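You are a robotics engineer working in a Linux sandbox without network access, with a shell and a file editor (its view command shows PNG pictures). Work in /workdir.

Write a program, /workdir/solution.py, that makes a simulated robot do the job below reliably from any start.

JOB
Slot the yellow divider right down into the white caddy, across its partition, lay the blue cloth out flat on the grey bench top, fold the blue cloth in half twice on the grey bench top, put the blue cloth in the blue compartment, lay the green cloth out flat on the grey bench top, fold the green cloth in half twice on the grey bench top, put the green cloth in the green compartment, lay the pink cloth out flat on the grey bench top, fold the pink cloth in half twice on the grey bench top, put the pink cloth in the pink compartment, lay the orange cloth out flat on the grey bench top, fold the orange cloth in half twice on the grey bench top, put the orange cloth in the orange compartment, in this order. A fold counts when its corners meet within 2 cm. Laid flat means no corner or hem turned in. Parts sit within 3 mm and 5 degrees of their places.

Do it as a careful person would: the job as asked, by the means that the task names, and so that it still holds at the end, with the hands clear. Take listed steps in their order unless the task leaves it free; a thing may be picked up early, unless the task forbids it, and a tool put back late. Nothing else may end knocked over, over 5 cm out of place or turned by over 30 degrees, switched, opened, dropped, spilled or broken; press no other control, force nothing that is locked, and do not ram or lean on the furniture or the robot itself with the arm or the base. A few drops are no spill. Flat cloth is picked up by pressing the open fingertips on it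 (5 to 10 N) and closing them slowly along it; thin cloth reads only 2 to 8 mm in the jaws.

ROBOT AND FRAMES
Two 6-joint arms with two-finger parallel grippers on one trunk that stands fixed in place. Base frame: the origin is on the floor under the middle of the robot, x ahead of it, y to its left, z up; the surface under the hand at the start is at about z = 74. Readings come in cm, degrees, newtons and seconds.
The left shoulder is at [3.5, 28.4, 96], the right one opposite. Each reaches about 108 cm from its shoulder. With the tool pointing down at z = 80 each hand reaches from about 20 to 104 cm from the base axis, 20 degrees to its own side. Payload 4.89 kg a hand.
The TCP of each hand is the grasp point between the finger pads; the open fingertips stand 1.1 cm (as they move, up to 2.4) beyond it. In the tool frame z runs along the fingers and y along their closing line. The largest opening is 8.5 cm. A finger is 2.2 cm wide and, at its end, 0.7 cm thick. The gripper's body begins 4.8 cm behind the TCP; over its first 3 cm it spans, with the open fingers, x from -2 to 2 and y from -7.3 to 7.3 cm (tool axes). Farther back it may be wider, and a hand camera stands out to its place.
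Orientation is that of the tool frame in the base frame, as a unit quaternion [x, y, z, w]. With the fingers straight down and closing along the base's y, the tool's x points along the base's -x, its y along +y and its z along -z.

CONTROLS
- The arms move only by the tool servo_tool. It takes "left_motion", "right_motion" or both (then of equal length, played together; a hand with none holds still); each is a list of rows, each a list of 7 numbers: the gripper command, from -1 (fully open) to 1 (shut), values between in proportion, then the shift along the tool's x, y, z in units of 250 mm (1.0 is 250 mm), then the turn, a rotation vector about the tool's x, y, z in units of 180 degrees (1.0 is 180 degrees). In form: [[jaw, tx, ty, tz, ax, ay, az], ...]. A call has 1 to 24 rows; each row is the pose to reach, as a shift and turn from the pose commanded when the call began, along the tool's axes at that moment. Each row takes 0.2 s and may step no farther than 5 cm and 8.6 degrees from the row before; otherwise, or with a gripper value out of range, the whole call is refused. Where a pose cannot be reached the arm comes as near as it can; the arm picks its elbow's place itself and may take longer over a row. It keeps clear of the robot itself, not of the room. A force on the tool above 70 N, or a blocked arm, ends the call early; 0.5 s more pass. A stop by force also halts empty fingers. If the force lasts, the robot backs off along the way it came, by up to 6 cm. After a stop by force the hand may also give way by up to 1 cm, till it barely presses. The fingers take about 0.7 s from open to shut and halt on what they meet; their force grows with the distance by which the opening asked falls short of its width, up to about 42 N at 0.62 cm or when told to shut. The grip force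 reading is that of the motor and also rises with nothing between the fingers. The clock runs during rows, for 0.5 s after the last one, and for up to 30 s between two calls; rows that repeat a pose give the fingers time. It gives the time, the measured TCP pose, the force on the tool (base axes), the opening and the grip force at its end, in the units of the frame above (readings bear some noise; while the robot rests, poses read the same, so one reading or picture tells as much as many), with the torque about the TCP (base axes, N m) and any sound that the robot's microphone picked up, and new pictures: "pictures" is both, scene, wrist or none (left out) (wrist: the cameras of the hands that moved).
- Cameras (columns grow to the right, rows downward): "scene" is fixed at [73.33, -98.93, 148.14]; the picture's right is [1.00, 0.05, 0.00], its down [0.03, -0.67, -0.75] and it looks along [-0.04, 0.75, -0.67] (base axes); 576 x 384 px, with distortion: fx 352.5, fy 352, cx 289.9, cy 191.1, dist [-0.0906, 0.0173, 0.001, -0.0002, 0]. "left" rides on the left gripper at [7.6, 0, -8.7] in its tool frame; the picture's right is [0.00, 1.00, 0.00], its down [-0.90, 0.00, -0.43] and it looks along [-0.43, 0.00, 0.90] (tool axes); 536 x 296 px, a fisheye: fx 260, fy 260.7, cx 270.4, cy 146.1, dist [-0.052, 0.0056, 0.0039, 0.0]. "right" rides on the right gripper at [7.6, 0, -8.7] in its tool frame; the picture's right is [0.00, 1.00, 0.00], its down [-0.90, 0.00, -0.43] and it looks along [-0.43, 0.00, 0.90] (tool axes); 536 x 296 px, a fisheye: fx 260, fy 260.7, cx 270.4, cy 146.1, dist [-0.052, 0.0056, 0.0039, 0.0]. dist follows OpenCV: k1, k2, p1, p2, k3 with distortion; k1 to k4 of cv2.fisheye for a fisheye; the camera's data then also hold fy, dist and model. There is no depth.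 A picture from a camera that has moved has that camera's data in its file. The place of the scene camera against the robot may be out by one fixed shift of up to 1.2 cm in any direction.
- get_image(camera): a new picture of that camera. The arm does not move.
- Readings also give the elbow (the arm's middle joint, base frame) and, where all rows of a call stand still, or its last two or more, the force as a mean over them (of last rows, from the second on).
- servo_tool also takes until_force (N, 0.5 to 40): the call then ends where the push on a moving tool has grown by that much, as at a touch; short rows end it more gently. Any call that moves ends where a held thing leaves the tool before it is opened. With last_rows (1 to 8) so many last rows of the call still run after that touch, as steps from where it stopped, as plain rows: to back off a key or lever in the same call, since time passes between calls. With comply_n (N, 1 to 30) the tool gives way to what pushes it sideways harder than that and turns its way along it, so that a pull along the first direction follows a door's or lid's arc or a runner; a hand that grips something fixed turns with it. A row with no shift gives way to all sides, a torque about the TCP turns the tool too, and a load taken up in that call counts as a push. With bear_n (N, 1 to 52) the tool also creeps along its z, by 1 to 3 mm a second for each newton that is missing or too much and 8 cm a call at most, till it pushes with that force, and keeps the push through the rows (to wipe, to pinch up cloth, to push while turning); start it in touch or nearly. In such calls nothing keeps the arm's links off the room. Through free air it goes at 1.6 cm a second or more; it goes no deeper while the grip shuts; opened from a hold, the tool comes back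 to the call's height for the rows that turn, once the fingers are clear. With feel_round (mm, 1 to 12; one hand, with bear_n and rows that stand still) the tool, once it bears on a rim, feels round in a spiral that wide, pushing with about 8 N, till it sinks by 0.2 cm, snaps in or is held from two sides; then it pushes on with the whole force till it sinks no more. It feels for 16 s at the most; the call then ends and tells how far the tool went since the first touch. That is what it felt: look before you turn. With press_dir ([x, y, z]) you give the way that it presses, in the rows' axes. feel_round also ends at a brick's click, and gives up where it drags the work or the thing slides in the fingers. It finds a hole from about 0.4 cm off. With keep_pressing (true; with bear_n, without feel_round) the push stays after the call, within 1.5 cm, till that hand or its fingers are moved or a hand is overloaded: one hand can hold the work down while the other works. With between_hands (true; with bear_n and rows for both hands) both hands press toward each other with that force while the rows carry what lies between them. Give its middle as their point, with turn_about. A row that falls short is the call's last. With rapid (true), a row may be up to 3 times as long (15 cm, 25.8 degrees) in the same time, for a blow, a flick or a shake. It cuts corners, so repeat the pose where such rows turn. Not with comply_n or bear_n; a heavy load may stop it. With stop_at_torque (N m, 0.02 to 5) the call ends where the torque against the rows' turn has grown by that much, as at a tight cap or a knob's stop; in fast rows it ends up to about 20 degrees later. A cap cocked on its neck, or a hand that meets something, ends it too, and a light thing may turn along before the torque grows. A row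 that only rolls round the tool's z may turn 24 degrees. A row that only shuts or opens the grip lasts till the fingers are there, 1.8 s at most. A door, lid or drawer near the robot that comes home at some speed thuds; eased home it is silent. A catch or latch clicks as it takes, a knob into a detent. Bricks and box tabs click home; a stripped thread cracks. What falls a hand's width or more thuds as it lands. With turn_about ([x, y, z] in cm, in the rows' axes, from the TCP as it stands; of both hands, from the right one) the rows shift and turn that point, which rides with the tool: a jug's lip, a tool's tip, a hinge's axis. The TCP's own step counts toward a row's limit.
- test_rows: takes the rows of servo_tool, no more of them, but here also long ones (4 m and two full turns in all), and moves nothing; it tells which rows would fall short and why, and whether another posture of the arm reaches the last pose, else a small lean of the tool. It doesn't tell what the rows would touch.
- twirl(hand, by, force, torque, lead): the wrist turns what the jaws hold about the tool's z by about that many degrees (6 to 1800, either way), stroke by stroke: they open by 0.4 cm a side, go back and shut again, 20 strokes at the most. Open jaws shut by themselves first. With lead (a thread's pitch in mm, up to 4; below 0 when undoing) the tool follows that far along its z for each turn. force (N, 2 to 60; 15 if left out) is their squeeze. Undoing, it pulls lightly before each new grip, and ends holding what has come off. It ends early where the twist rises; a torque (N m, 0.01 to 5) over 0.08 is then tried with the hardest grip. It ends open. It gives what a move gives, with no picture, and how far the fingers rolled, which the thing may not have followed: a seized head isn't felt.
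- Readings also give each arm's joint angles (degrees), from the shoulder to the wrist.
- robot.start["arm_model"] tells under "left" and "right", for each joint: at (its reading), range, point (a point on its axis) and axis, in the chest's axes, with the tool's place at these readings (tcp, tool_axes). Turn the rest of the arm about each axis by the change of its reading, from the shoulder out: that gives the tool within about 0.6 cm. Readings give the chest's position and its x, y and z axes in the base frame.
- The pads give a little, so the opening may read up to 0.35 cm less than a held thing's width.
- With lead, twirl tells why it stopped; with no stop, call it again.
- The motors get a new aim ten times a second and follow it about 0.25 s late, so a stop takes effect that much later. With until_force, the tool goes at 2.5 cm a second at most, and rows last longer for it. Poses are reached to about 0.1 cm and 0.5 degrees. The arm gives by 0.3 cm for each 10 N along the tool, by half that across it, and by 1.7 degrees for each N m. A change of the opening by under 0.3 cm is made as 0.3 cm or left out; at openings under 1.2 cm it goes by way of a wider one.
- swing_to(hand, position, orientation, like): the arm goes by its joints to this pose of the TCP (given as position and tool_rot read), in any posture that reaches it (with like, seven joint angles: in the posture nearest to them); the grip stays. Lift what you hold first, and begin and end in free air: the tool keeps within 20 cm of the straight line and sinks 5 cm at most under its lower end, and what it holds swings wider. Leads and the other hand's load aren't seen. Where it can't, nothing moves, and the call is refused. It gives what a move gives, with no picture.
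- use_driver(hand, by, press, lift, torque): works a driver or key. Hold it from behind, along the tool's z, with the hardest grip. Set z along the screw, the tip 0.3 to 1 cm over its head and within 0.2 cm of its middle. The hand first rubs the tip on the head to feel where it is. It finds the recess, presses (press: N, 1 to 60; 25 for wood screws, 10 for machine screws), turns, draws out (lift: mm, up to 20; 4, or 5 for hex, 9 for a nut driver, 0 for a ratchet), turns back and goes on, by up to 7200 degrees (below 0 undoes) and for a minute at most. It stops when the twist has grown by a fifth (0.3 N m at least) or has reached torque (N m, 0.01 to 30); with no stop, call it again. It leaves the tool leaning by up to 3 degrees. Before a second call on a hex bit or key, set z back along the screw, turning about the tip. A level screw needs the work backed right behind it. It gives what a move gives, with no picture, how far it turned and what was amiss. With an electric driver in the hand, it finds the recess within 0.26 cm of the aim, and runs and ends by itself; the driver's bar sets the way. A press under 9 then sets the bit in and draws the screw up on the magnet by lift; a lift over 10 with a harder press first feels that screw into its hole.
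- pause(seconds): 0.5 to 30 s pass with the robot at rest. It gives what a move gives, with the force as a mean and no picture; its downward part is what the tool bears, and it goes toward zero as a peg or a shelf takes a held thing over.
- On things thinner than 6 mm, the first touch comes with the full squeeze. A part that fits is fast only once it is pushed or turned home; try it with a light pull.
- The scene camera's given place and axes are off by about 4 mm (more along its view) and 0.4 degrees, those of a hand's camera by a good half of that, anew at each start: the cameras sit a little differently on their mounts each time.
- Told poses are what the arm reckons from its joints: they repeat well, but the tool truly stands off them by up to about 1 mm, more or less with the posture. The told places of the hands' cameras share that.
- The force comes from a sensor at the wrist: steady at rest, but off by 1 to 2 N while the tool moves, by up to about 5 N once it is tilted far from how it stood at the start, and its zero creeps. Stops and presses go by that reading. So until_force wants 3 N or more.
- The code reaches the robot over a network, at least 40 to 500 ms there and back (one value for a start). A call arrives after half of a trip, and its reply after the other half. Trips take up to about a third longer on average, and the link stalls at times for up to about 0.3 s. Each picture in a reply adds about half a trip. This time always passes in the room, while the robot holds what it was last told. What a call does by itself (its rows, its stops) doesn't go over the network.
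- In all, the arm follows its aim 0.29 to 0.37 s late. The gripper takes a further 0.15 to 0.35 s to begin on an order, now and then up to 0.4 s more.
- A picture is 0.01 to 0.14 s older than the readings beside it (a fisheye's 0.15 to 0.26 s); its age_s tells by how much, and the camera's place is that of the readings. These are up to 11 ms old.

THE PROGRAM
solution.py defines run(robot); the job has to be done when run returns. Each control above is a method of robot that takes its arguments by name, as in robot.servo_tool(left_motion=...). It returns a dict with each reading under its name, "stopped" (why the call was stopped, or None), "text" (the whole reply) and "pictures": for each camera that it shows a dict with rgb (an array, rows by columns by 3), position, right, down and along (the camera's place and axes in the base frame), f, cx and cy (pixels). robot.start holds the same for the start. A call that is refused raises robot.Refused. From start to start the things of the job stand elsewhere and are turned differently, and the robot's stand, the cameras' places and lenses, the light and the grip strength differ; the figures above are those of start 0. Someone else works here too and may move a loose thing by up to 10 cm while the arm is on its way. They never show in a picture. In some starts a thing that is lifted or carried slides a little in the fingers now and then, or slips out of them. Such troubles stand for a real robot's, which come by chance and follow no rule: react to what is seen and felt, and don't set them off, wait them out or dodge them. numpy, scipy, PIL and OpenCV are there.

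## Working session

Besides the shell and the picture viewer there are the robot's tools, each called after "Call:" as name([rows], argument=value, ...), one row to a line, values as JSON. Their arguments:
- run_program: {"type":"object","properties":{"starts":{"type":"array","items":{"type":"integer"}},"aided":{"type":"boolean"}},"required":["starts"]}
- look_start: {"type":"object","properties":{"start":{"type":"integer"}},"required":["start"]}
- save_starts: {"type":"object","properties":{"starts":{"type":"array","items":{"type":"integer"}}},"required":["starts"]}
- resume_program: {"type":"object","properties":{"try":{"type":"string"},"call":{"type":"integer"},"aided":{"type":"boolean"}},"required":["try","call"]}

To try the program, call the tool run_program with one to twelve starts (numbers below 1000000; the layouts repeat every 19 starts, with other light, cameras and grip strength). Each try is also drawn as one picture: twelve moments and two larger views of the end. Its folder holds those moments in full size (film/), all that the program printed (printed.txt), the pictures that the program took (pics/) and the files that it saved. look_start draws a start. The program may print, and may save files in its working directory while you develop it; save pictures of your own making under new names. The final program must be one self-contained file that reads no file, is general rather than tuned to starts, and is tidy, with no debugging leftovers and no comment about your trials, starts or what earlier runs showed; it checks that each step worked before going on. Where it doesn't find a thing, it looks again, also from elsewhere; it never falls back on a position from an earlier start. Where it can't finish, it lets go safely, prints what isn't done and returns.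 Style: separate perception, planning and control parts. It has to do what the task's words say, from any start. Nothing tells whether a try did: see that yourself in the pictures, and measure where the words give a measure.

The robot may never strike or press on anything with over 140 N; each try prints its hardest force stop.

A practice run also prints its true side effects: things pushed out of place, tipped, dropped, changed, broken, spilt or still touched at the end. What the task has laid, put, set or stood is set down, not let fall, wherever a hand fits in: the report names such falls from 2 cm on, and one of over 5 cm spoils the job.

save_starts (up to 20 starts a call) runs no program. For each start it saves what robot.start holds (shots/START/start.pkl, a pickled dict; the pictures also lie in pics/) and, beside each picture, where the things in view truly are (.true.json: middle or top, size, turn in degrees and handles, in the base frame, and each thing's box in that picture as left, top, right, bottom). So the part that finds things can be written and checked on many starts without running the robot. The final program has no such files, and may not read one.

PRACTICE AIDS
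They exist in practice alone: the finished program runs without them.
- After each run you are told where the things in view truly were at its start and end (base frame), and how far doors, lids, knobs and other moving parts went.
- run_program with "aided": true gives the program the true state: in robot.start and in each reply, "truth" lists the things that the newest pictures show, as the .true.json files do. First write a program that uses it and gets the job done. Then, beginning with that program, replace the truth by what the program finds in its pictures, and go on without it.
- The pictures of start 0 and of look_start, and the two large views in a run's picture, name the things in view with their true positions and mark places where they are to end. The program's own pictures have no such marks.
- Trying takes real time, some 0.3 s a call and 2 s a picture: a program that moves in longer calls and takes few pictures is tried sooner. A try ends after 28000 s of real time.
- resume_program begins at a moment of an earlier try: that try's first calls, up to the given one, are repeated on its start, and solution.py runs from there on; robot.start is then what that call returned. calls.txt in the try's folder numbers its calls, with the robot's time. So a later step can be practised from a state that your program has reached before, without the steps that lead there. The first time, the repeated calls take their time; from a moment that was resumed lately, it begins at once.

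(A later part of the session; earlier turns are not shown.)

```bash
cd /workdir && cat src/p4_clothplan.py
```

```text
# ---- handling the divider --------------------------------------------------------------

DIVIDER_GRIP = np.array([-1.9, 0.0, 2.3])  # beside the middle, so that the fingers clear the partition


def divider_grip(divider, opening=0.0):
    return Pose(divider.to_base(DIVIDER_GRIP), divider.yaw, -divider.dip, opening)


def divider_seat(caddy):
    return Placed(caddy.to_base([0, 0, DIVIDER_SIZE[2] / 2]), wrap(caddy.yaw, 180))


def slotting(seat):
    """The hand's poses that work the divider in, weaving so that it finds its way: first the far end into its slot,
    then the near end, then the notch over the partition."""
    rim = CADDY_HEIGHT - CADDY_FLOOR
    along, across, about_end = np.array([[1, 0, 0, 0, 0], [0, 1, 0, 0, 0], [0, 0.5, 0, -np.degrees(1 / DIVIDER_SIZE[0]), 0]])

    def weave(first, last, way, swings):
        return [(x, 0, z, 0, dip) + swing * way for (x, z, dip), swing in zip(np.linspace(first, last, len(swings)), swings)]

    points = [(-0.3, 0, rim + 1.8, 0, 3.5),
              *weave((-0.3, rim + 1.05, 3.5), (-0.3, rim + 0.4, 3.5), across, [0.25, -0.25] * 3),
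              *weave((-0.15, rim + 0.2, 3.5), (0.5, rim - 0.8, 3.5), across, [0.25, -0.25] * 3 + [0.17, -0.12, 0.07, 0]),
              *weave((0.5, rim - 0.8, 3), (0.65, rim - 0.8, -0.3), about_end, 0.6 * np.sin(np.linspace(0, 4 * np.pi, 33))),
              *weave((0.3, rim / 2 + 0.15, 0), (0.3, rim / 2 - 0.6, 0), along, [0.3, -0.3] * 3 + [0]), (0.3, 0, -0.4, 0, 0)]
    return [divider_grip(Placed(seat.to_base(point[:3]), seat.yaw + point[3], point[4])) for point in points]


# ---- handling cloth --------------------------------------------------------------------

IN_JAWS = 1.7  # how much of a pinched cloth is drawn up between the fingers
HEM = 2.3  # how far from its edge a cloth is pinched
BITE = 4.1  # how far from their end the layers of a doubled cloth are clamped
RUN_UP = 1.8  # how far beside a cloth the finger that scrapes it up comes down
OVERLAP = 0.7  # how far a hem that is turned over is carried past the other one, as it sinks back when let go


@dataclass(frozen=True)
class Track:
    """A straight way over a surface for one hand, or for two side by side."""
    origin: np.ndarray
    way: np.ndarray
    yaws: dict
    sense: float = 0.0  # 1 where the left hand keeps to the left of the way, -1 where the right one does
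    span: float = 0.0
    splay: float = 0.0  # how far two hands lean away from each other

    def at(self, along, height, tilt=0.0, opening=0.0):
        """The hands' poses at a point of the track; with a positive tilt the wrists go ahead."""
        poses = {}
        for hand, yaw in self.yaws.items():
            outward = self.sense * SIDE[hand] * leftward(self.way)
            xy = self.origin[:2] + along * self.way + outward * self.span / 2
            poses[hand] = touching(xy, self.origin[2] + height, yaw, opening, tilt * self.way + self.splay * outward)
        return poses

    def clamping(self, opening, thickness=0.0, height=0.2):
        """The poses that keep the rear fingers at the origin, on a folded cloth, and the front ones on the bench."""
        tilt = heading([max(opening, LEAST_OPENING) + FINGERTIP_HALF_SIZE[1], thickness])
        return self.at(max(opening / 2, 0.3), height, max(tilt, 4.5), opening)

    def moved(self, middle, by, ahead):
        """The track turned by an angle, with its origin so far ahead of a place."""
        way = direction(heading(self.way) + by)
        return replace(self, origin=middle + ahead * at_height(way, 0), way=way,
                       yaws={hand: yaw + by for hand, yaw in self.yaws.items()})

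    def spanning(self, span):
        return replace(self, span=span, splay=float(np.clip(2 * (19 - span), 0, 16)))


@dataclass(frozen=True)
class Laying:
    """How a cloth is taken up, hung from the hands and laid down along a track, up to the track's origin."""
    grips: dict
    track: Track
    free: float  # how far the cloth hangs below the fingertips
    drag: float  # how far its end is drawn over the surface
    tilt: float
    height: float = 0.3

    def turned(self, way):
        """How a direction in the cloth lies once the cloth has been laid down."""
        hand, grip = next(iter(self.grips.items()))
        return direction(heading(way) + self.track.yaws[hand] - grip.yaw)

    def hanging(self, clearance=2.5):
        return self.track.at(-self.free - self.drag - 2, self.free + clearance)

    def ascent(self, reach):
        lifts = [{hand: pose.raised(share * (self.free + 1.5)).but(opening=0.0) for hand, pose in self.grips.items()}
                 for share in (1, 0.75, 0.5, 0.25)]
        return [next(filter(reach.allows, lifts), lifts[-1]), self.hanging()]

    def descent(self):
        at, free = self.track.at, self.free
        return [at(-free - self.drag, free), at(-free - self.drag / 2, free - 1.5), at(-free, free - 3),
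                at(-1.5, 3, self.tilt), at(0, self.height, self.tilt)]

    def retreat(self, opening):
        return self.track.at(0.3 + self.tilt / 12, self.height + 3.6 - self.tilt / 16, self.tilt, opening)

    def landmarks(self, reach):
        return [self.grips, *self.ascent(reach), self.descent()[-1], self.retreat(2.4)]

    def suits(self, reach):
        stages = [reach.with_rests(stage) for stage in self.landmarks(reach)]
        return reach.allows(*stages) and reach.passes(*stages[1:3])


@dataclass(frozen=True)
class ClampedLaying(Laying):
    """A laying that begins with a clamp on all layers of a folded cloth, and ends with smoothing what was clamped."""
    edge: Track = None
    bite: float = BITE

    def smoothing(self):
        """The pushing finger keeps high till it is over the edge, so that it cannot drag the top layers along."""
        course = [(0.55 * (opening - 1.5), np.interp(opening - self.bite, (0.7, 1.6), (-8, -2)), opening)
                  for opening in np.linspace(1.5, self.bite + self.OVERRUN, 11)]
        return Stroking([self.track.moved(self.track.origin + [0, 0, 0.5], 0, -2.1)], course)

    def landmarks(self, reach):
        return super().landmarks(reach) + self.smoothing().landmarks(reach)


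class Flipping(ClampedLaying):
    """Turns one end of a doubled cloth over, on a slack arc, onto the other end."""

    THICKNESS, OVERRUN = 0.0, 2.4

    def ascent(self, reach):
        return [self.edge.at(-along * self.free, height * self.free) for along, height in ((0.2, 0.5), (0.7, 0.87))]

    def descent(self):
        at, free = self.track.at, self.free
        return [at(-0.8 * free, 0.8 * free, self.tilt / 3), at(-0.24 * free, 0.42 * free, self.tilt),
                at(0, self.height, self.tilt)]

    def uncurling(self):
        """The clamp leaves the hem curled up. A pleat the other way, drawn up and stroked out, takes the curl away."""
        track = self.track.moved(self.track.origin + [0, 0, 0.45], 0, BITE - OVERLAP - 4.4)
        return [Stroking([track], [(max(opening / 2, 0.4), 0, opening) for opening in openings])
                for openings in ((*np.linspace(3.6, LEAST_OPENING, 6), 0), np.linspace(1.6, 4.6, 7))]


class Stowing(ClampedLaying):
    """Carries a folded cloth over the caddy's walls."""

    THICKNESS, OVERRUN = 0.42, 0.8

    def ascent(self, reach):
        clearance = DIVIDER_SIZE[2] + 3
        return [self.edge.at(-4, self.free), self.edge.at(-4, self.free + clearance), self.hanging(clearance)]

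    def descent(self):
        return [self.hanging(), *super().descent()]


@dataclass(frozen=True)
class Stroking:
    """How the hands go along tracks while they press on a cloth."""
    tracks: list
    course: list  # row by row: how far along, the tilt and the opening

    def at(self, height, along, tilt, opening):
        return {hand: pose for track in self.tracks for hand, pose in track.at(along, height, tilt, opening).items()}

    def approach(self):
        along, tilt, opening = self.course[0]
        return [self.at(0.2 + above, along - 0.6 * above, tilt, opening) for above in (1.5, 0.5, 0)]

    def push(self):
        return [self.at(0.2, *row) for row in (self.course[0], *self.course, self.course[-1])]

    def landmarks(self, reach):
        return [self.at(7, *self.course[0]), self.at(0, *self.course[0]), self.at(0, *self.course[-1])]

    def suits(self, reach):
        return reach.allows(*self.landmarks(reach))


def in_order(options):
    return [plan for _, plan in sorted(options, key=lambda option: option[0])]


def work_spot(room, reach):
    """The place with the most room for the flat cloth where both hands can work on it."""
    xy, cell = room.bench.xy, room.bench.CELL
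    steps = np.arange(-20, 20.1, cell)
    margin = np.maximum(abs(steps)[:, None], abs(steps)) - CLOTH_SIDE / 2
    crowding = cv2.filter2D(room.hindrance, -1, np.float32(np.exp(-np.maximum(margin - 1, 0) / 2)))
    cost = crowding * cell ** 2 + 0.04 * norm(xy - [55, 0]) ** 2
    near = norm(xy - [55, 0]) < 30
    for spot in at_height(xy[near][np.argsort(cost[near])[::5]], reach.bench_z):
        track = Track(spot, direction(0), {"left": -90, "right": 90}, 1, 20)
        if reach.allows(track.at(CLOTH_SIDE / 2 + 6, CLOTH_SIDE)):
            return spot
    raise Trouble("there is no room on the bench")


def place_aside(spot, room):
    """A free place behind the work spot."""
    return min((spot + [23, shift, 0] for shift in range(-15, 26, 5)),
               key=lambda place: room.crowding(rectangle(place, 0, 22, 22)))


def bite(corner, forward, z):
    """Where to pinch beside a corner so as to hold one of its sides level, the way that side runs, and the way in."""
    side = corner.ahead if forward else corner.behind
    inward = leftward(side) if forward else -leftward(side)
    other = corner.behind if forward else corner.ahead
    narrowing = np.clip(HEM * (other @ side) / max(other @ inward, 0.3), -0.5, 2.0)
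    return at_height(corner.tip + (2.8 + narrowing) * side + HEM * inward, z), side, inward


def two_hand_spreads(bites, spot, reach, room):
    """The ways to spread a cloth by the hem between two bites, the easiest first."""
    free = CLOTH_SIDE - HEM - IN_JAWS
    options = []
    for sense, flips, lean in itertools.product((1, -1), ((0, 0), (0, 1), (1, 0)), (0, 10, 18)):
        held = dict(zip(HANDS, bites[::sense]))
        chord = held["right"][0] - held["left"][0]
        swing = wrap(heading(chord) + 90)
        yaws = {hand: SIDE[hand] * (180 * flip - 90) for hand, flip in zip(HANDS, flips)}
        track = Track(spot, np.array([sense, 0.0]), yaws, sense).spanning(np.clip(norm(chord) - 1.5, 9, 19))
        grips = {}
        for hand, (place, side, _) in held.items():
            yaw = yaws[hand] + swing + wrap(heading(side) - heading(SIDE[hand] * chord))
            grips[hand] = touching(place, place[2], yaw, 3.6, -lean * direction(yaw) * (direction(yaw) @ side))
        if abs(swing) < 125 and reach.allows(grips):
            cost = abs(swing) + 60 * sum(flips) + 2 * lean + 15 * sense - 8 * min(reach.gap(grips), 5)
            options += [(cost - 3 * tilt - 8 * drag + 10 * shift,
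                         Laying(grips, track.moved(spot + [shift, 0, 0], 0, free - CLOTH_SIDE / 2), free, drag, tilt))
                        for tilt, drag, shift in itertools.product((40, 25, 10), (7, 4), (0, 3))]
    return in_order(options)


def one_hand_spreads(bites, spot, reach, room):
    """The ways to hang a cloth from one of some bites and lay it down again, the easiest first."""
    half = CLOTH_SIDE / np.sqrt(2)
    free = 2 * half - HEM - IN_JAWS - 1
    beds = [(spot + [0, shift, 0], bearing) for bearing in (-115, -90, -65, 65, 90, 115) for shift in (-5, 0, 5, 10)]
    costs = [room.crowding(rectangle(middle, bearing, 2 * half + 12, 20)) + norm(middle - spot) + abs(abs(bearing) - 90) / 6
             for middle, bearing in beds]
    options = []
    for hand, (place, side, inward), lean, facing in itertools.product(HANDS, bites, (0, 15, -15), (1, -1)):
        yaw = wrap(heading(facing * side), about=reach.bearing(hand, place))
        grips = {hand: touching(place, place[2], yaw, 3.6, lean * direction(yaw))}
        if reach.allows(grips, {hand: grips[hand].raised(7)}):
            for cost, (middle, bearing) in zip(costs, beds):
                by = wrap(yaw + bearing - heading(inward), about=reach.bearing(hand, middle)) - yaw
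                track = Track(middle, inward, {hand: yaw}).moved(middle, by, free - half)
                options.append((cost + abs(by) / 15 + abs(lean), Laying(grips, track, free, 4, 30)))
    return in_order(options)


def pair_promise(cloth, first, second, laid):
    """How likely two corners, anticlockwise in this order, are the two ends of a hem that isn't turned in."""
    chord = second.tip - first.tip
    run = (second.place - first.place) % cloth.perimeter
    bends = [abs(wrap(heading(way) - heading(chord))) for way in (first.ahead, -second.behind)]
    doubt = ((max(norm(chord) - CLOTH_SIDE - 0.5, 0) / 1.5) ** 2 + (max(run - CLOTH_SIDE - 1, 0) / 7) ** 2
             + (max(CLOTH_SIDE - 3 - run, 0) / 3.5) ** 2 + (max(max(bends) - 45, 0) / 30) ** 2)
    if cloth.opened > 0.72:
        doubt += 2 * np.clip(CLOTH_SIDE - 0.8 - norm(chord), 0, 2) + 2 * (1 - cross(unit(chord), laid))
    return np.sqrt(first.promise * second.promise) * (np.exp(-doubt / 2) + 0.02) * (13 < norm(chord) < 33)


def spreads(cloth, spot, reach, room, shunned, laid, most_hands):
    """The ways to open a cloth out, the most promising first.

    They keep off the shunned places. 'laid' is the way that the cloth was last laid down, or zero.
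    """
    hull = cv2.convexHull(np.float32(cloth.outline))[:, 0]
    corners, lifted = [], laid.any()
    for corner in cloth.corners():
        promise = corner.promise + (0.15 if lifted else 0.02) * corner.pointed * (depth_inside(hull, corner.tip) < 1)
        promise *= 0.2 ** sum(norm(corner.tip - place) < 5 for place in shunned)
        corners.append(replace(corner, promise=promise / (1 + room.crowding(rectangle(corner.tip, 0, 5, 5)) / 4)))
    choices = [(-corner.promise * (0.03 if lifted else 0.2) * min(norm(corner.tip - cloth.middle) / 14, 1.2),
                (one_hand_spreads, corner, corner)) for corner in corners]
    if most_hands == 2:
        choices += [(-pair_promise(cloth, *pair, laid), (two_hand_spreads, *pair))
                    for pair in itertools.permutations(corners, 2)]
    for planner, first, second in in_order(choice for choice in choices if choice[0] < 0):
        bites = bite(first, True, reach.bench_z), bite(second, False, reach.bench_z)
        if all(room.fingers_fit(place) for place, _, _ in bites):
            plans = (plan for plan in planner(bites, spot, reach, room) if plan.suits(reach))
            yield from itertools.compress(plans, (rank in (0, 1, 3, 6, 10, 15) for rank in range(16)))


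def hems_to_stroke(cloth, laid, stroked):
    """The near and the far hem, as far as they are worth stroking out; the one that was held last comes first."""
    options = []
    for hem in cloth.hems():
        times = sum(hem.outward @ way > 0.7 for way in stroked)
        need = max(hem.nicks + hem.short * (1 if hem.outward @ laid > 0 else 0.7))
        if abs(hem.outward[0]) > 0.7 and times < 2 and len(stroked) < 3 and (need > 0.6 or not stroked):
            options.append((0.5 * times - need if stroked else -hem.outward @ laid, hem))
    return in_order(options)


def strokings(hem, z):
    """The ways to stroke out both ends of a hem: one finger of each hand holds the cloth, the other pushes on.

    Where a corner is missing, the stroke turns toward it.
    """
    course = [(0.6 * (opening - 1.5), -3.5, opening) for opening in np.linspace(1.5, FULL_OPENING, 10)]
    for share in (1, 0):
        tracks = []
        for hand, k in zip(HANDS, np.argsort(-hem.ends[:, 1])):
            inward = unit(hem.ends[1 - k] - hem.ends[k])
            fan = share * np.clip((hem.nicks[k] - 0.4) / (hem.short[k] + 0.5), 0, 0.8)
            way = unit(hem.outward - fan * inward)
            back = np.clip(hem.short[k] + 2 * hem.nicks[k] + 1 + fan, 4.6 + fan, 9)
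            origin = hem.ends[k] + 2.1 * (1 - fan) * inward - back * way
            tracks.append(Track(at_height(origin, z), way, {hand: wrap(heading(way) + 90, 180, -90 * SIDE[hand])}))
        yield Stroking(tracks, course)


def sliding_back(cloth, spot, room):
    """The way to draw a nearly flat cloth back to the work spot if it has crept up to the bench's edge, or None."""
    near, *_, far = sorted(cloth.hems(), key=lambda hem: hem.outward[0])
    distance = CLOTH_SIDE / 2 - (far.ends.mean(0) - spot[:2]) @ far.outward
    if distance < 2 or not room.is_hard(np.vstack([near.ends, near.ends[::-1] + 2.5 * near.outward])):
        return None
    return Stroking([across_hem(far.ends, 1, spot[2], 0)], [(along, 0, 0) for along in np.linspace(0, distance + 1, 12)])


def midlines(frame, z, inset):
    """The tracks that put both hands on a midline of a frame, with their cameras outward."""
    middles = (frame + np.roll(frame, -1, 0)) / 2 - frame.mean(0)
    for to_left, sense in itertools.product(middles, (1, -1)):
        swing = wrap(heading(to_left) - 90)
        if abs(swing) < 100:
            yield Track(at_height(frame.mean(0), z), -sense * leftward(unit(to_left)),
                        {hand: swing - 90 * SIDE[hand] for hand in HANDS}, sense, 2 * (norm(to_left) - inset)), swing


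def first_folds(cloth, spot, reach, room, laid):
    """The ways to lift the flat cloth by its midline and lay it down doubled, turned to suit the second fold.

    The half that ends up underneath loses length in the bend, so the pinch lies a little behind the midline.
    """
    free = CLOTH_SIDE / 2 - IN_JAWS
    options = []
    for across, *shift in itertools.product((-75, -60, -45, 45, 60, 75), (0, -2.5, 2.5), (0, -5, 5)):
        middle = spot + [*shift, 0]
        flips = second_folds(rectangle(middle, across, CLOTH_SIDE / 2, CLOTH_SIDE + 3), spot[2], room, (12,))
        flip = next((flip for flip in flips if flip.suits(reach)), None)
        bed = rectangle(middle[:2] + direction(across), across, CLOTH_SIDE / 2 + 4, CLOTH_SIDE + 9)
        for line, swing in midlines(cloth.frame, spot[2], 1.9) if flip else ():
            track = line.moved(middle, across - swing, free + 0.7 - CLOTH_SIDE / 4)
            run_up = rectangle(middle[:2] - 2 * track.way, across, 22, CLOTH_SIDE + 2)
            cost = (abs(swing) + abs(across - swing) / 4 + abs(abs(across) - 65) + 60 * (line.way @ laid)
                    + norm(shift) + room.crowding(run_up) + 3 * room.crowding(bed) - 3 * flip.tilt)
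            options += [(cost - 2 * tilt, Laying(line.at(-0.3, 0, 0, 3.4), track, free, 8, tilt, 1.6))
                        for tilt in (35, 20, 5)]
    return in_order(options)


def across_hem(ends, sense, z, splay):
    """The track that leads both hands outward over the ends of a hem, with their cameras outward."""
    along = ends[1] - ends[0]
    outward = -leftward(unit(along))
    yaws = {hand: wrap(heading(sense * along) - 90) - 90 * SIDE[hand] for hand in HANDS}
    return Track(at_height(ends.mean(0) - BITE * outward, z), outward, yaws, sense, norm(along) - 4.2, splay)


def footing(edge, bite=BITE):
    """The patch of bench that the fingers come down on to clamp an edge."""
    return rectangle(edge.origin[:2] + (bite + RUN_UP) * edge.way, heading(edge.way), 2, edge.span + 2.5)


def second_folds(frame, z, room, splays=(6, 9, 12, 16, 20)):
    """The ways to turn one end of the doubled cloth over onto the other."""
    ends = sorted(np.stack([frame, np.roll(frame, -1, 0)], 1), key=lambda side: norm(side[1] - side[0]))[:2]
    options = []
    for (held, other), sense, splay, tilt in itertools.product((ends, ends[::-1]), (1, -1), splays, (40, 25, 10)):
        edge, track = across_hem(held, sense, z, splay), across_hem(other, -sense, z, splay)
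        plan = Flipping(edge.clamping(BITE + RUN_UP), track.moved(track.origin, 0, OVERLAP),
                        norm(track.origin - edge.origin) / 2, 0, tilt, 1.35, edge)
        if sense * edge.way[0] > -0.2 and not room.is_hard(footing(edge)):
            crowding = 20 * room.crowding(footing(edge)) + 10 * room.crowding(footing(track))
            options.append((5 * splay - 2 * tilt + crowding, plan))
    return in_order(options)


def stowings(cloth, crease, flipped, bite, goal, reach, room):
    """The ways to hang a folded cloth from the middle of a side, best of its first crease, and lay it down about a goal.

    'crease' points to the first crease, and 'flipped' is the way that the second fold went. The cloth is best laid
    the way that the goal faces, or else the opposite way.
    """
    options = []
    for side, hand, quarter, bearing, tilt in itertools.product(cloth.hems(), HANDS, (90, -90), (0, 180), (20, 10, 0)):
        place = at_height(side.ends.mean(0) - bite * side.outward + flipped, reach.bench_z)
        yaw = wrap(heading(side.outward) + quarter, about=reach.bearing(hand, place))
        edge = Track(place, side.outward, {hand: yaw})
        if abs(side.outward @ crease) > 0.7 and not room.is_hard(footing(edge, bite)):
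            by = wrap(goal.yaw + bearing + quarter, about=reach.bearing(hand, goal.position)) - yaw
            track = edge.moved(goal.position + at_height(direction(heading(flipped) + by), 0), by, CLOTH_SIDE / 4 - bite + 0.7)
            cost = (abs(by) / 4 + abs(yaw) / 4 + bearing / 3 + 2 * norm(goal.position - reach.base[hand]) - 4 * tilt
                    - 150 * (side.outward @ crease) + 80 * room.crowding(footing(edge, bite)))
            options.append((cost, Stowing(edge.clamping(bite + RUN_UP), track, CLOTH_SIDE / 2 - bite, 2, tilt, 1.0, edge, bite)))
    return in_order(options)
```

```bash
cd /workdir && cat src/p5_control.py src/p6_hands.py
```

```text
# ======================================================================================
# Control
# ======================================================================================

class Arms:
    """Moves the hands through poses of the base frame, and takes pictures."""

    MOST_ROWS = 24

    def __init__(self, robot):
        self.robot = robot
        self.reply = robot.start
        self.opening = {hand: self.width(hand) if self.width(hand) > 1.0 else 0.0 for hand in HANDS}
        self.tint = {}
        self.mount_error = {}

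    def width(self, hand):
        return min(self.reply[f"{hand}_gripper_width"], FULL_OPENING)

    def pose(self, hand):
        axes = Rotation.from_quat(self.reply[f"{hand}_tool_rot"]).as_matrix()
        yaw, pitch, roll = Rotation.from_matrix(axes @ np.diag([-1.0, 1.0, -1.0])).as_euler("ZYX", degrees=True)
        joints = self.reply[f"{hand}_joint angles"]
        yaw = wrap(yaw, about=SIDE[hand] * (joints[-1] - joints[0]))
        return Pose(np.array(self.reply[f"{hand}_position"], float), yaw, -pitch, self.opening[hand], roll)

    def poses(self, hands=HANDS):
        return {hand: self.pose(hand) for hand in hands}

    def view_of(self, camera, picture):
        if camera not in self.tint:
            self.tint[camera] = View.tint_of(picture)
        return View(picture, self.tint[camera], self.mount_error.get(camera))

    def look(self, camera):
        return self.view_of(camera, self.robot.get_image(camera=camera)["pictures"][camera])

    def jaw_command(self, opening):
        return 1 - 2 * np.clip(opening, LEAST_OPENING, FULL_OPENING) / FULL_OPENING if opening > 0.01 else 1.0

    def rows(self, paths):
        """The controls' arguments for equally long lists of poses, one row for each."""
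        motions = {}
        for hand, now in self.poses(paths).items():
            rows, turned = motions.setdefault(f"{hand}_motion", []), np.zeros(3)
            for pose in paths[hand]:
                short = Rotation.from_matrix(now.axes.T @ pose.axes).as_rotvec() / np.pi
                long = short - 2 * unit(short)
                turned = short if norm(short - turned) <= norm(long - turned) else long
                shift = now.axes.T @ (pose.position - now.position) / 25.0
                rows.append(np.r_[self.jaw_command(pose.opening), shift, turned].tolist())
        return motions

    def paths(self, stages, step, step_turn=8.0):
        """Divides the straight ways between stages into rows. Each stage gives poses for the same hands."""
        paths = {hand: [pose] for hand, pose in self.poses(stages[0]).items()}
        for stage in stages:
            legs = {hand: (paths[hand][-1], stage[hand]) for hand in paths}
            count = int(np.ceil(max(max(norm(b.position - a.position) / step, 1,
                                        np.hypot(abs(b.yaw - a.yaw) + abs(b.roll - a.roll), b.lean - a.lean) / step_turn)
                                    for a, b in legs.values())))
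            for hand, (a, b) in legs.items():
                paths[hand] += [a.toward(b, (row + 1) / count) for row in range(count)]
        return {hand: path[1:] for hand, path in paths.items()}

    def can_follow(self, stages):
        """Asks the robot whether the arms would get through the stages."""
        paths = {hand: path[:self.MOST_ROWS] for hand, path in self.paths(stages, 100, 120).items()}
        try:
            reply = self.robot.test_rows(**self.rows(paths))
        except self.robot.Refused:
            return True
        return not any(f"{hand} hand would fall short" in reply for hand in HANDS)

    def play(self, paths, **options):
        """Plays equally long lists of poses. Gives why it stopped, or None."""
        try:
            self.reply = self.robot.servo_tool(**self.rows(paths), **options)
        except self.robot.Refused as refusal:
            raise Trouble(f"a move was refused ({refusal})") from refusal
        for hand, path in paths.items():
            self.opening[hand] = path[-1].opening
        return self.reply["stopped"]

    def move(self, stages, step=4.5, **options):
        """Moves hands together along straight lines through stages. Gives why it stopped, or None."""
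        paths = self.paths(stages, step)
        while any(paths.values()):
            part = {hand: path[:self.MOST_ROWS] for hand, path in paths.items()}
            stopped, done = self.play(part, **options), self.MOST_ROWS
            if stopped and "left the tool" in stopped and any(self.opening[hand] > 0 for hand in part):
                done = int(np.argmin(sum(norm([pose.position for pose in path] - self.pose(hand).position)
                                         for hand, path in part.items())))
            elif stopped:
                return stopped
            elif "bear_n" not in options and not self.arrive({hand: path[-1] for hand, path in part.items()}, step):
                return "a hand fell short of its goal"
            paths = {hand: path[done:] for hand, path in paths.items()}
        return None

    def is_at(self, hand, goal):
        now = self.pose(hand)
        return norm(now.position - goal.position) < 1.0 and abs(now.yaw - goal.yaw) + abs(now.lean - goal.lean) < 5

    def arrive(self, goals, step):
        """Whether the hands are at their goals, or get there at a second go."""
        if not all(self.is_at(*item) for item in goals.items()):
            self.play({hand: path[:self.MOST_ROWS] for hand, path in self.paths([goals] * 2, step).items()})
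        return all(self.is_at(*item) for item in goals.items())

    def follow(self, stages, **options):
        """A move that has to reach its end."""
        stopped = self.move(stages, **options)
        if stopped:
            raise Trouble(stopped)

    def shut(self, hands, rows=3, **options):
        """Shuts the fingers in even steps, with the hands at rest."""
        return self.play({hand: [now.but(opening=width) for width in
                                 (*np.linspace(now.opening, LEAST_OPENING, rows), 0.0, 0.0)]
                          for hand, now in self.poses(hands).items()}, **options)

    def open(self, hands, opening):
        self.play({hand: [now.but(opening=opening)] * 2 for hand, now in self.poses(hands).items()})


class Hands:
    """What the hands do over the bench."""

    FOUR_LAYERS = 0.56  # the least that the jaws read on a cloth that is folded twice

    def __init__(self, arms, reach):
        self.arms, self.reach = arms, reach

    def route(self, *stages):
        """The way to the first of some stages and on through the others; a hand that has no part in them rests."""
        now = self.arms.poses()
        route = self.reach.route(now, stages[0]) + [self.reach.with_rests(stage, now) for stage in stages[1:]]
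        moving = [hand for hand in HANDS
                  if hand in stages[0] or not all(self.arms.is_at(hand, stage[hand]) for stage in route)]
        return [{hand: stage[hand] for hand in moving} for stage in route]

    def travel(self, *stages):
        self.arms.follow(self.route(*stages))

    def choose(self, plans):
        """The first of some plans that the arms can carry out."""
        for plan in itertools.islice((plan for plan in plans if plan.suits(self.reach)), 40):
            if self.arms.can_follow(self.route(*plan.landmarks(self.reach))):
                return plan
        raise Trouble("the arms cannot get at it")

    def lifts(self, hands, *heights):
        return [{hand: now.raised(height) for hand, now in self.arms.poses(hands).items()} for height in heights]

    def holding(self, least=0.02):
        return [hand for hand in HANDS if self.arms.opening[hand] == 0 and self.arms.width(hand) > least]

    def check_hold(self, hands, least=0.02):
        if len(self.holding(least)) < len(hands):
            raise Trouble("the fingers hold nothing")

    def feel(self, hand, point, yaw, above=1.2, press=4):
        """Presses the shut fingertips on a surface at about a point. Gives the surface's height."""
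        pose = touching(point, point[2], yaw)
        self.travel({hand: pose.raised(above)})
        self.arms.move([{hand: pose.raised(-1.0)}], step=0.25, until_force=press)
        self.arms.move(self.lifts([hand], 0, 0, 0), bear_n=press)
        return self.arms.pose(hand).tips[2]

    # ---- the divider ----

    def take(self, hand, grip):
        self.arms.follow([{hand: grip}], step=0.5, until_force=8)
        self.arms.shut([hand])
        self.check_hold([hand])

    def carry(self, hand, goal):
        """Lifts what a hand holds straight up to a goal's height, and takes it there."""
        self.arms.follow([{hand: self.arms.pose(hand).at(z=goal.position[2])}, {hand: goal}, {hand: goal}], step=2)
        self.check_hold([hand])

    def slot(self, hand, seat):
        """Works the held divider down toward its seat. Gives how far above it the divider has stopped."""
        self.arms.move([{hand: pose} for pose in slotting(seat)], step=0.3, until_force=18)
        self.check_hold([hand])
        return self.arms.pose(hand).position[2] - divider_grip(seat).position[2]

    def put_back(self, hand, grip):
        self.carry(hand, grip.raised(7))
        self.arms.move([{hand: grip}], step=0.4, until_force=8)

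    # ---- cloth ----

    def pinch(self, poses):
        """Presses the open fingertips on cloth, shuts them along it and lifts a little."""
        self.travel(*({hand: pose.raised(height) for hand, pose in poses.items()} for height in (0.9, 0.4, 0.18)))
        self.arms.shut(poses, rows=int(1.4 * max(pose.opening for pose in poses.values()) + 0.6), bear_n=7)
        self.arms.move(self.lifts(poses, 0.25, 0.3, 0.35, 0.5, 3))
        self.check_hold(poses, 0.12)

    def lay(self, plan, opening=2.4):
        """Lays the hanging cloth down and lets go of it."""
        self.check_hold(plan.grips)
        self.arms.follow(plan.descent(), step=2.7)
        self.arms.open(plan.grips, opening)
        self.arms.move([plan.retreat(opening)], step=2)

    def spread(self, plan):
        """Lifts a cloth till it hangs free, and lays it down along the plan's track."""
        self.pinch(plan.grips)
        self.arms.follow(plan.ascent(self.reach), step=4)
        self.lay(self.stretch(plan) if len(plan.grips) == 2 else plan, 1.5)

    def stretch(self, plan):
        """Draws the hands apart till the cloth between them is just taut. Gives the plan for that span."""
        widest = replace(plan, track=plan.track.spanning(1.3 * CLOTH_SIDE))
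        self.arms.move([widest.hanging()], step=0.2, until_force=3)
        left, right = self.arms.poses().values()
        return replace(plan, track=plan.track.spanning(norm(left.tips - right.tips) - 0.4))

    def stroke(self, plan):
        self.travel(*plan.approach())
        self.arms.follow(plan.push(), bear_n=5)

    def fold(self, plan):
        self.pinch(plan.grips)
        self.arms.follow(plan.ascent(self.reach), step=2.7)
        self.lay(plan)

    def clamp(self, plan):
        """Takes all layers of a folded cloth: one finger stands on it, the other scrapes its edges up to that one."""
        edge, thickness, widest = plan.edge, plan.THICKNESS, plan.bite + RUN_UP
        self.travel(*(edge.clamping(widest, thickness, height) for height in (1.5, 0.6, 0.2)))
        openings = widest, widest, *np.linspace(widest, LEAST_OPENING, round(1.65 * widest))
        self.arms.move([edge.clamping(opening, thickness) for opening in openings], bear_n=5)
        if max(map(self.arms.width, edge.yaws)) > LEAST_OPENING + 1.2:
            raise Trouble("a finger is caught")
        self.arms.move([edge.clamping(0, thickness)] * 3)
        self.arms.move([edge.clamping(0, thickness, 0.4), edge.at(0, 1.5, 4.5)])
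        self.check_hold(edge.yaws, 0.12)

    def flip(self, plan):
        self.clamp(plan)
        self.arms.follow(plan.ascent(self.reach), step=2.7)
        self.lay(plan, 2.8)
        self.stroke(plan.smoothing())
        pleating, flattening = plan.uncurling()
        self.stroke(pleating)
        self.arms.follow(flattening.push(), bear_n=5)

    def take_up(self, plan):
        """Clamps and lifts a cloth that is folded twice. Gives whether the jaws hold all of it; if not, it is let go."""
        self.clamp(plan)
        if self.holding(self.FOUR_LAYERS):
            self.arms.follow([plan.edge.at(-2, 5)] * 2, step=2)
            if self.holding(self.FOUR_LAYERS):
                return True
        self.arms.follow([plan.edge.at(0, 1.2)], step=2)
        self.arms.open(plan.grips, 2.8)
        self.stroke(replace(plan, track=plan.edge).smoothing())
        return False

    def let_go(self, spot):
        """Opens and clears the hands. A cloth that hangs from them is first laid down about a spot."""
        held = self.arms.poses(self.holding())
        if any(pose.tips[2] > spot[2] + 5 for pose in held.values()):
            shift = spot - np.mean([pose.tips for pose in held.values()], 0)
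            stages = [{hand: self.reach.drawn_in(hand, pose.but(position=pose.position + by)) for hand, pose in held.items()}
                      for by in (at_height(shift, 0) - [7, 0, 0], shift + [7, 0, 2])]
            self.arms.move(self.route(*stages), step=2.7)
        self.arms.open(HANDS, 3.0)
        self.arms.move([{hand: self.reach.drawn_in(hand, now.raised(8)) for hand, now in self.arms.poses().items()}])


class Lookout:
    """Takes the hands' cameras to where they are needed, and keeps what they have shown."""

    def __init__(self, hands):
        self.hands, self.arms, self.reach = hands, hands.arms, hands.reach
        self.bench = BenchMap()
        self.caddy = None
        self.bare_labels = set(CLOTHS)
        self.hand = "right"  # the leading hand, which is the one on the caddy's side

    @property
    def z(self):
        return self.reach.bench_z

    def look_from(self, hand, pose):
        pose = self.reach.drawn_in(hand, pose)
        self.arms.move(self.hands.route({hand: pose}, {hand: pose}))
        return self.arms.look(hand)

    def look_down(self, xy, height):
        """Takes a picture from over a place, with the leading hand where it can get there."""
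        options = {hand: self.reach.lookout(hand, xy, self.z + height, self.arms.pose(hand).yaw) for hand in HANDS}
        hand = min(HANDS, key=lambda hand: options[hand][0] + 5 * (hand != self.hand))
        view = self.look_from(hand, options[hand][1] or self.reach.rest(hand))
        if self.caddy:
            self.bench.update(view, self.z)
        return view

    def search(self, name, spot, first_views):
        """Gives what 'spot' finds in the first picture that shows it, looking over the whole bench if need be."""
        further = (self.look_down(xy, 50) for xy in ((60, -40), (75, -15), (45, -15), (45, 25), (75, 25)))
        for view in itertools.chain(first_views, further):
            found = spot(view)
            if found:
                return found, view
        raise Trouble(f"the {name} is nowhere to be seen")

    def note_caddy(self, caddy):
        self.caddy = caddy
        self.bench.solids["caddy"] = rectangle(caddy.position, caddy.yaw, CADDY_SIDE + 2, CADDY_SIDE + 2)

    def see_caddy(self):
        caddy, view = self.search("caddy", lambda view: spot_caddy(view, self.z),
                                  [self.look_down(self.caddy.position[:2], 42)])
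        if self.bare_labels:
            self.note_caddy(measure_caddy([view], caddy, self.bare_labels)[0])
        elif norm(caddy.position - self.caddy.position) > 1.5:
            self.note_caddy(caddy)
        return view

    def survey(self):
        """Finds the caddy, and from it the bench's height and the true place of the leading hand's camera."""
        self.note_caddy(self.search("caddy", lambda view: spot_caddy(view, self.z), [self.arms.look("scene")])[0])
        self.hand = min(HANDS, key=lambda hand: norm(self.caddy.position - self.reach.base[hand]))
        views, side = [self.see_caddy()], SIDE[self.hand]
        for inward, height, yaw, lean in ((8, 32, 90, -22), (0, 20, 0, -18), (-4, 30, -90, -22), (34, 30, -90, 8)):
            place = self.caddy.position[:2] - [0, side * inward]
            views.append(self.look_from(self.hand, viewpoint(place, self.z + height, -side * yaw, lean)))
        caddy, _ = measure_caddy(views, self.caddy, calibrate=True, height_leeway=5)
        floor = self.hands.feel(self.hand, caddy.to_base([*LABELS["blue"], 0]), 0.0)
        caddy, self.arms.mount_error[self.hand] = measure_caddy(
            views, Placed(at_height(caddy.position, floor), caddy.yaw), calibrate=True)
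        self.note_caddy(caddy)
        self.reach.bench_z = floor - CADDY_FLOOR
        return views

    def see_divider(self):
        """Measures the caddy, and the divider in its stand."""
        views = self.survey()
        divider, _ = self.search("upright divider", lambda view: spot_divider(view, self.z + 5.8), views)
        divider = measure_divider(views, replace(divider, yaw=wrap(divider.yaw, 180)))
        self.bench.solids["stand"] = rectangle(divider.position, divider.yaw, *STAND_SIZE)
        return divider

    def see_cloth(self, colour, height, thickness, near=None):
        """Looks at a cloth, from elsewhere if need be, till its whole outline shows. None if it isn't on the bench."""
        elsewhere = [(55, 0), (75, 25), (75, -25), (50, 35)]
        cloth = None
        for _ in range(7):
            near = self.bench.place_of(colour) if near is None else near
            if near is None and not elsewhere:
                break
            near = elsewhere.pop(0) if near is None else near
            cloth = find_cloth(self.look_down(near, height), colour, self.z + thickness, near, self.bench.solids["caddy"])
            if cloth and cloth.whole:
                break
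            near, height = cloth and cloth.middle, min(height + 5, 55)
        return cloth
```

```bash
cd /workdir && cat src/p7_job.py
```

```text
# ======================================================================================
# The job
# ======================================================================================

class Step:
    def __init__(self, lookout):
        self.lookout, self.hands, self.arms, self.reach = lookout, lookout.hands, lookout.arms, lookout.reach


class DividerStep(Step):
    """Takes the divider from its stand and slots it into the caddy."""

    name = "slotting the divider into the caddy"

    def do(self):
        divider = None
        for _ in range(5):
            try:
                self.carry_in(divider or self.lookout.see_divider())
            except Trouble as trouble:
                print(f"The divider needs another go: {trouble}.")
            divider = self.feel_in_slot() if self.lookout.caddy else None
            if divider and abs(divider_seat(self.lookout.caddy).to_own(divider.to_base(DIVIDER_ENDS))[:, 2]).max() < 0.3:
                return
        raise Trouble("the divider would not go home")

    def holds(self, view):
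        return divider_in_place(view, divider_seat(self.lookout.caddy))

    def carry_in(self, divider):
        """Carries the divider into its slot, or back to where it stood if it doesn't go in."""
        hand, caddy = self.lookout.hand, self.lookout.caddy
        if not divider_in_place(self.lookout.look_from(hand, divider_grip(divider, 3.0).raised(4)), divider):
            raise Trouble("it has been moved")
        try:
            self.hands.take(hand, divider_grip(divider, 3.0))
            self.hands.carry(hand, slotting(divider_seat(caddy))[0])
            view = self.arms.look(hand)
            if sum(label_in_place(view, caddy, colour) for colour in CLOTHS) < 2:
                raise Trouble("the caddy has been moved")
            if self.hands.slot(hand, divider_seat(caddy)) > 0.6:
                raise Trouble("it has not found its slot")
        except Trouble:
            if self.hands.holding():
                self.hands.put_back(hand, divider_grip(divider))
            raise
        finally:
            self.arms.open([hand], 3.0)

    def feel_in_slot(self):
        """The divider's pose, from a press on either end, if it stands in its slot. Otherwise None."""
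        if not self.holds(self.lookout.see_caddy()):
            return None
        hand, seat = self.lookout.hand, divider_seat(self.lookout.caddy)
        tops = seat.to_base(DIVIDER_ENDS + [0, 0, DIVIDER_SIZE[2] / 2])
        near, far = (self.hands.feel(hand, top, seat.yaw - 90 * SIDE[hand], CADDY_HEIGHT + 0.5) - top[2] for top in tops)
        return Placed(seat.to_base([0, 0, (near + far) / 2]), seat.yaw, heading([norm(tops[1] - tops[0]), near - far]))


class ClothStep(Step):
    """Lays a cloth out, folds it twice and puts it away. Where a part of that turns out badly, it starts afresh."""

    MOST_ATTEMPTS, MOST_MOVES = 7, 45
    BITES = 5.4, 6.0, 4.4, 5.0  # how far from its side the folded cloth is clamped, go by go
    PATIENCE = 4  # after so many fruitless spreads with two hands the cloth is hung from one corner

    def __init__(self, lookout, colour):
        super().__init__(lookout)
        self.colour = colour
        self.name = f"laying out, folding and putting away the {colour} cloth"
        self.moves = iter(range(self.MOST_MOVES))
        self.patience = self.PATIENCE
        self.clearings = 3  # how often another cloth may yet be laid aside
        self.slides = 6  # how often this one may yet be drawn back from the bench's edge
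        self.leeway = 0.0  # how much of the checks' safety margin is given up
        self.near = None  # where the cloth was last laid down
        self.laid = np.zeros(2)  # the way that it was laid down
        self.shunned = []  # the places where pinching it is of no use
        self.stroked = []  # the hems that have been stroked out since

    def do(self):
        for attempt in range(self.MOST_ATTEMPTS):
            self.leeway = 0.07 * attempt
            try:
                return self.stow(self.fold_again(self.fold(self.lay_flat())))
            except Trouble as trouble:
                self.recover(trouble)
        raise Trouble(f"the {self.colour} cloth went wrong time after time")

    def holds(self, view):
        return label_covered(view, self.lookout.caddy, self.colour)

    def recover(self, trouble):
        print(f"The {self.colour} cloth needs another go: {trouble}.")
        self.hands.let_go(self.spot())

    def room(self):
        return Room(self.lookout.bench, self.colour)

    def spot(self):
        return work_spot(self.room(), self.reach)

    def note_laid(self, spot, plan):
        self.lookout.bench.forget(self.colour)
        self.near, self.laid, self.shunned, self.stroked = spot[:2], plan.track.way, [], []

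    def see(self, height, thickness):
        cloth = self.lookout.see_cloth(self.colour, height, thickness, self.near)
        if cloth is None:
            raise Trouble("it is not on the bench")
        return cloth

    # ---- laying out ----

    def lay_flat(self):
        """Spreads and smooths the cloth till nothing is turned in. Gives the flat cloth."""
        limit = 0.05
        for _ in self.moves:
            try:
                cloth = self.lookout.see_cloth(self.colour, 38 if self.near is None else 48, 0.15, self.near)
                if cloth is None:
                    self.take_out()
                    continue
                if cloth.opened > 0.8 or cloth.opened > 0.66 and cloth.dent() < 2.5:
                    if self.slide_back(cloth):
                        continue
                    limit, self.patience = min(limit + 0.04, 0.4), self.PATIENCE
                    if cloth.unevenness() > (limit if self.stroked else -0.25) and self.stroke(cloth):
                        continue
                    if cloth.unevenness() <= limit:
                        return cloth
                if not self.make_room():
                    self.spread(cloth, self.spot())
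            except Trouble as trouble:
                self.recover(trouble)
        raise Trouble("it would not lie flat")

    def spread(self, cloth, spot):
        most_hands = 2 if self.patience > 0 else 1
        plan = self.hands.choose(spreads(cloth, spot, self.reach, self.room(), self.shunned, self.laid, most_hands))
        try:
            self.hands.spread(plan)
        except Trouble:
            missed = [hand for hand in plan.grips if hand not in self.hands.holding(0.12)]
            self.shunned += [plan.grips[hand].xy for hand in missed or plan.grips]
            raise
        self.patience = self.patience - 1 if len(plan.grips) == 2 else self.PATIENCE
        self.note_laid(spot, plan)

    def slide_back(self, cloth):
        """Draws the cloth away from the bench's edge. Gives whether that was needed."""
        plan = sliding_back(cloth, self.spot(), self.room())
        if plan is None or self.slides == 0:
            return False
        self.slides -= 1
        self.hands.stroke(self.hands.choose([plan]))
        return True

    def stroke(self, cloth):
        """Strokes out the hem that needs it most. Gives whether there was one to be tried."""
        hems = hems_to_stroke(cloth, self.laid, self.stroked)
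        if hems:
            self.stroked.append(hems[0].outward)
            self.hands.stroke(self.hands.choose(strokings(hems[0], self.reach.bench_z)))
        return bool(hems)

    def make_room(self):
        """Lays another cloth aside if it lies where this one is to be laid out. Gives whether there was one."""
        spot = self.spot()
        others = set(self.lookout.bench.cloths_in(rectangle(spot, 0, CLOTH_SIDE, CLOTH_SIDE))) - {self.colour}
        if not others or self.clearings == 0:
            return False
        self.clearings -= 1
        other = ClothStep(self.lookout, min(others))
        cloth, room = other.see(42, 0.15), other.room()
        plan = self.hands.choose(spreads(cloth, spot, self.reach, room, [], other.laid, 1))
        self.hands.pinch(plan.grips)
        self.arms.follow(plan.ascent(self.reach)[:1], step=4)
        self.hands.let_go(place_aside(spot, room))
        self.lookout.look_down(spot[:2] + [15, 0], 48)
        return True

    def take_out(self):
        """Takes the cloth out of the caddy and lays it on the bench."""
        view, spot = self.lookout.see_caddy(), self.spot()
        caddy = self.lookout.caddy
        for place in places_in_caddy(view, caddy, self.colour):
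            if all(norm(place[:2] - tried) > 2 for tried in self.shunned):
                self.shunned.append(place[:2])
                bites = [(place, direction(caddy.yaw + by), direction(caddy.yaw + by + 90)) for by in (0, 90)]
                plan = self.hands.choose(one_hand_spreads(bites, spot, self.reach, self.room()))
                self.hands.spread(plan)
                self.lookout.bare_labels.add(self.colour)
                return self.note_laid(spot, plan)
        raise Trouble("it is nowhere to be seen")

    # ---- folding and putting away ----

    def fold(self, flat):
        spot = self.spot()
        plan = self.hands.choose(first_folds(flat, spot, self.reach, self.room(), self.laid))
        self.hands.fold(plan)
        self.note_laid(spot, plan)
        cloth = self.see(42, 0.4)
        self.shunned = [corner for corner in cloth.frame if (corner - cloth.middle) @ self.laid > 0]
        if cloth.first_fold_error(self.laid) > self.leeway:
            raise Trouble("the corners of the first fold don't meet")
        return cloth

    def fold_again(self, doubled):
        """Gives the direction of the first crease."""
        crease = self.laid
        plan = self.hands.choose(second_folds(doubled.frame, self.reach.bench_z, self.room()))
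        self.hands.flip(plan)
        self.note_laid(doubled.middle + CLOTH_SIDE / 4 * plan.track.way, plan)
        self.patience = 0
        return crease

    def see_folded(self, open_corner):
        cloth = self.see(30, 0.7)
        self.shunned = [corner for corner in cloth.frame if unit(corner - cloth.middle) @ open_corner < 0.7]
        if cloth.second_fold_error(open_corner) > self.leeway:
            raise Trouble("the corners of the second fold don't meet")
        return cloth

    def take_up(self, crease, open_corner):
        """Checks the folded cloth and lifts it. Gives the plan for putting it away."""
        caddy, label = self.lookout.caddy, LABELS[self.colour]
        goal = Placed(caddy.to_base([*label, 0]), caddy.yaw + heading([-label[0], 0]))  # it faces the partition
        for bite in self.BITES:
            cloth = self.see_folded(open_corner)
            plan = self.hands.choose(stowings(cloth, crease, self.laid, bite, goal, self.reach, self.room()))
            if self.hands.take_up(plan):
                return plan
        raise Trouble("its lower half would not come up")

    def stow(self, crease):
        caddy, open_corner = self.lookout.caddy, unit(self.laid - crease)
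        plan = self.take_up(crease, open_corner)
        self.arms.follow(plan.ascent(self.reach), step=2.7)
        if not label_in_place(self.arms.look(*plan.grips), caddy, self.colour):
            self.hands.let_go(self.spot())
            self.lookout.see_caddy()
            raise Trouble("the caddy has been moved")
        self.hands.lay(plan, 2.8)
        self.hands.stroke(plan.smoothing())
        self.lookout.bench.forget(self.colour)
        self.lookout.bare_labels.discard(self.colour)
        view = self.lookout.look_down(goal.position[:2], 30)
        if stowing_error(view, caddy, self.colour, plan.turned(open_corner)) > 2 * self.leeway:
            self.take_out()
            raise Trouble("it did not stay folded in its compartment")


def run(robot):
    lookout = Lookout(Hands(Arms(robot), Reach(robot.start)))
    steps = [DividerStep(lookout)] + [ClothStep(lookout, colour) for colour in CLOTHS]
    done = []
    try:
        for step in steps:
            step.do()
            done.append(step)
        view = lookout.see_caddy()
        done = [step for step in steps if step.holds(view)]
    except Trouble as trouble:
        print(f"Giving up: {trouble}.")
    with contextlib.suppress(Trouble):
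        lookout.hands.travel(lookout.reach.with_rests({}, lookout.arms.poses()))
    undone = [step.name for step in steps if step not in done]
    print("Not done: " + "; ".join(undone) + "." if undone else "The job is done.")
```

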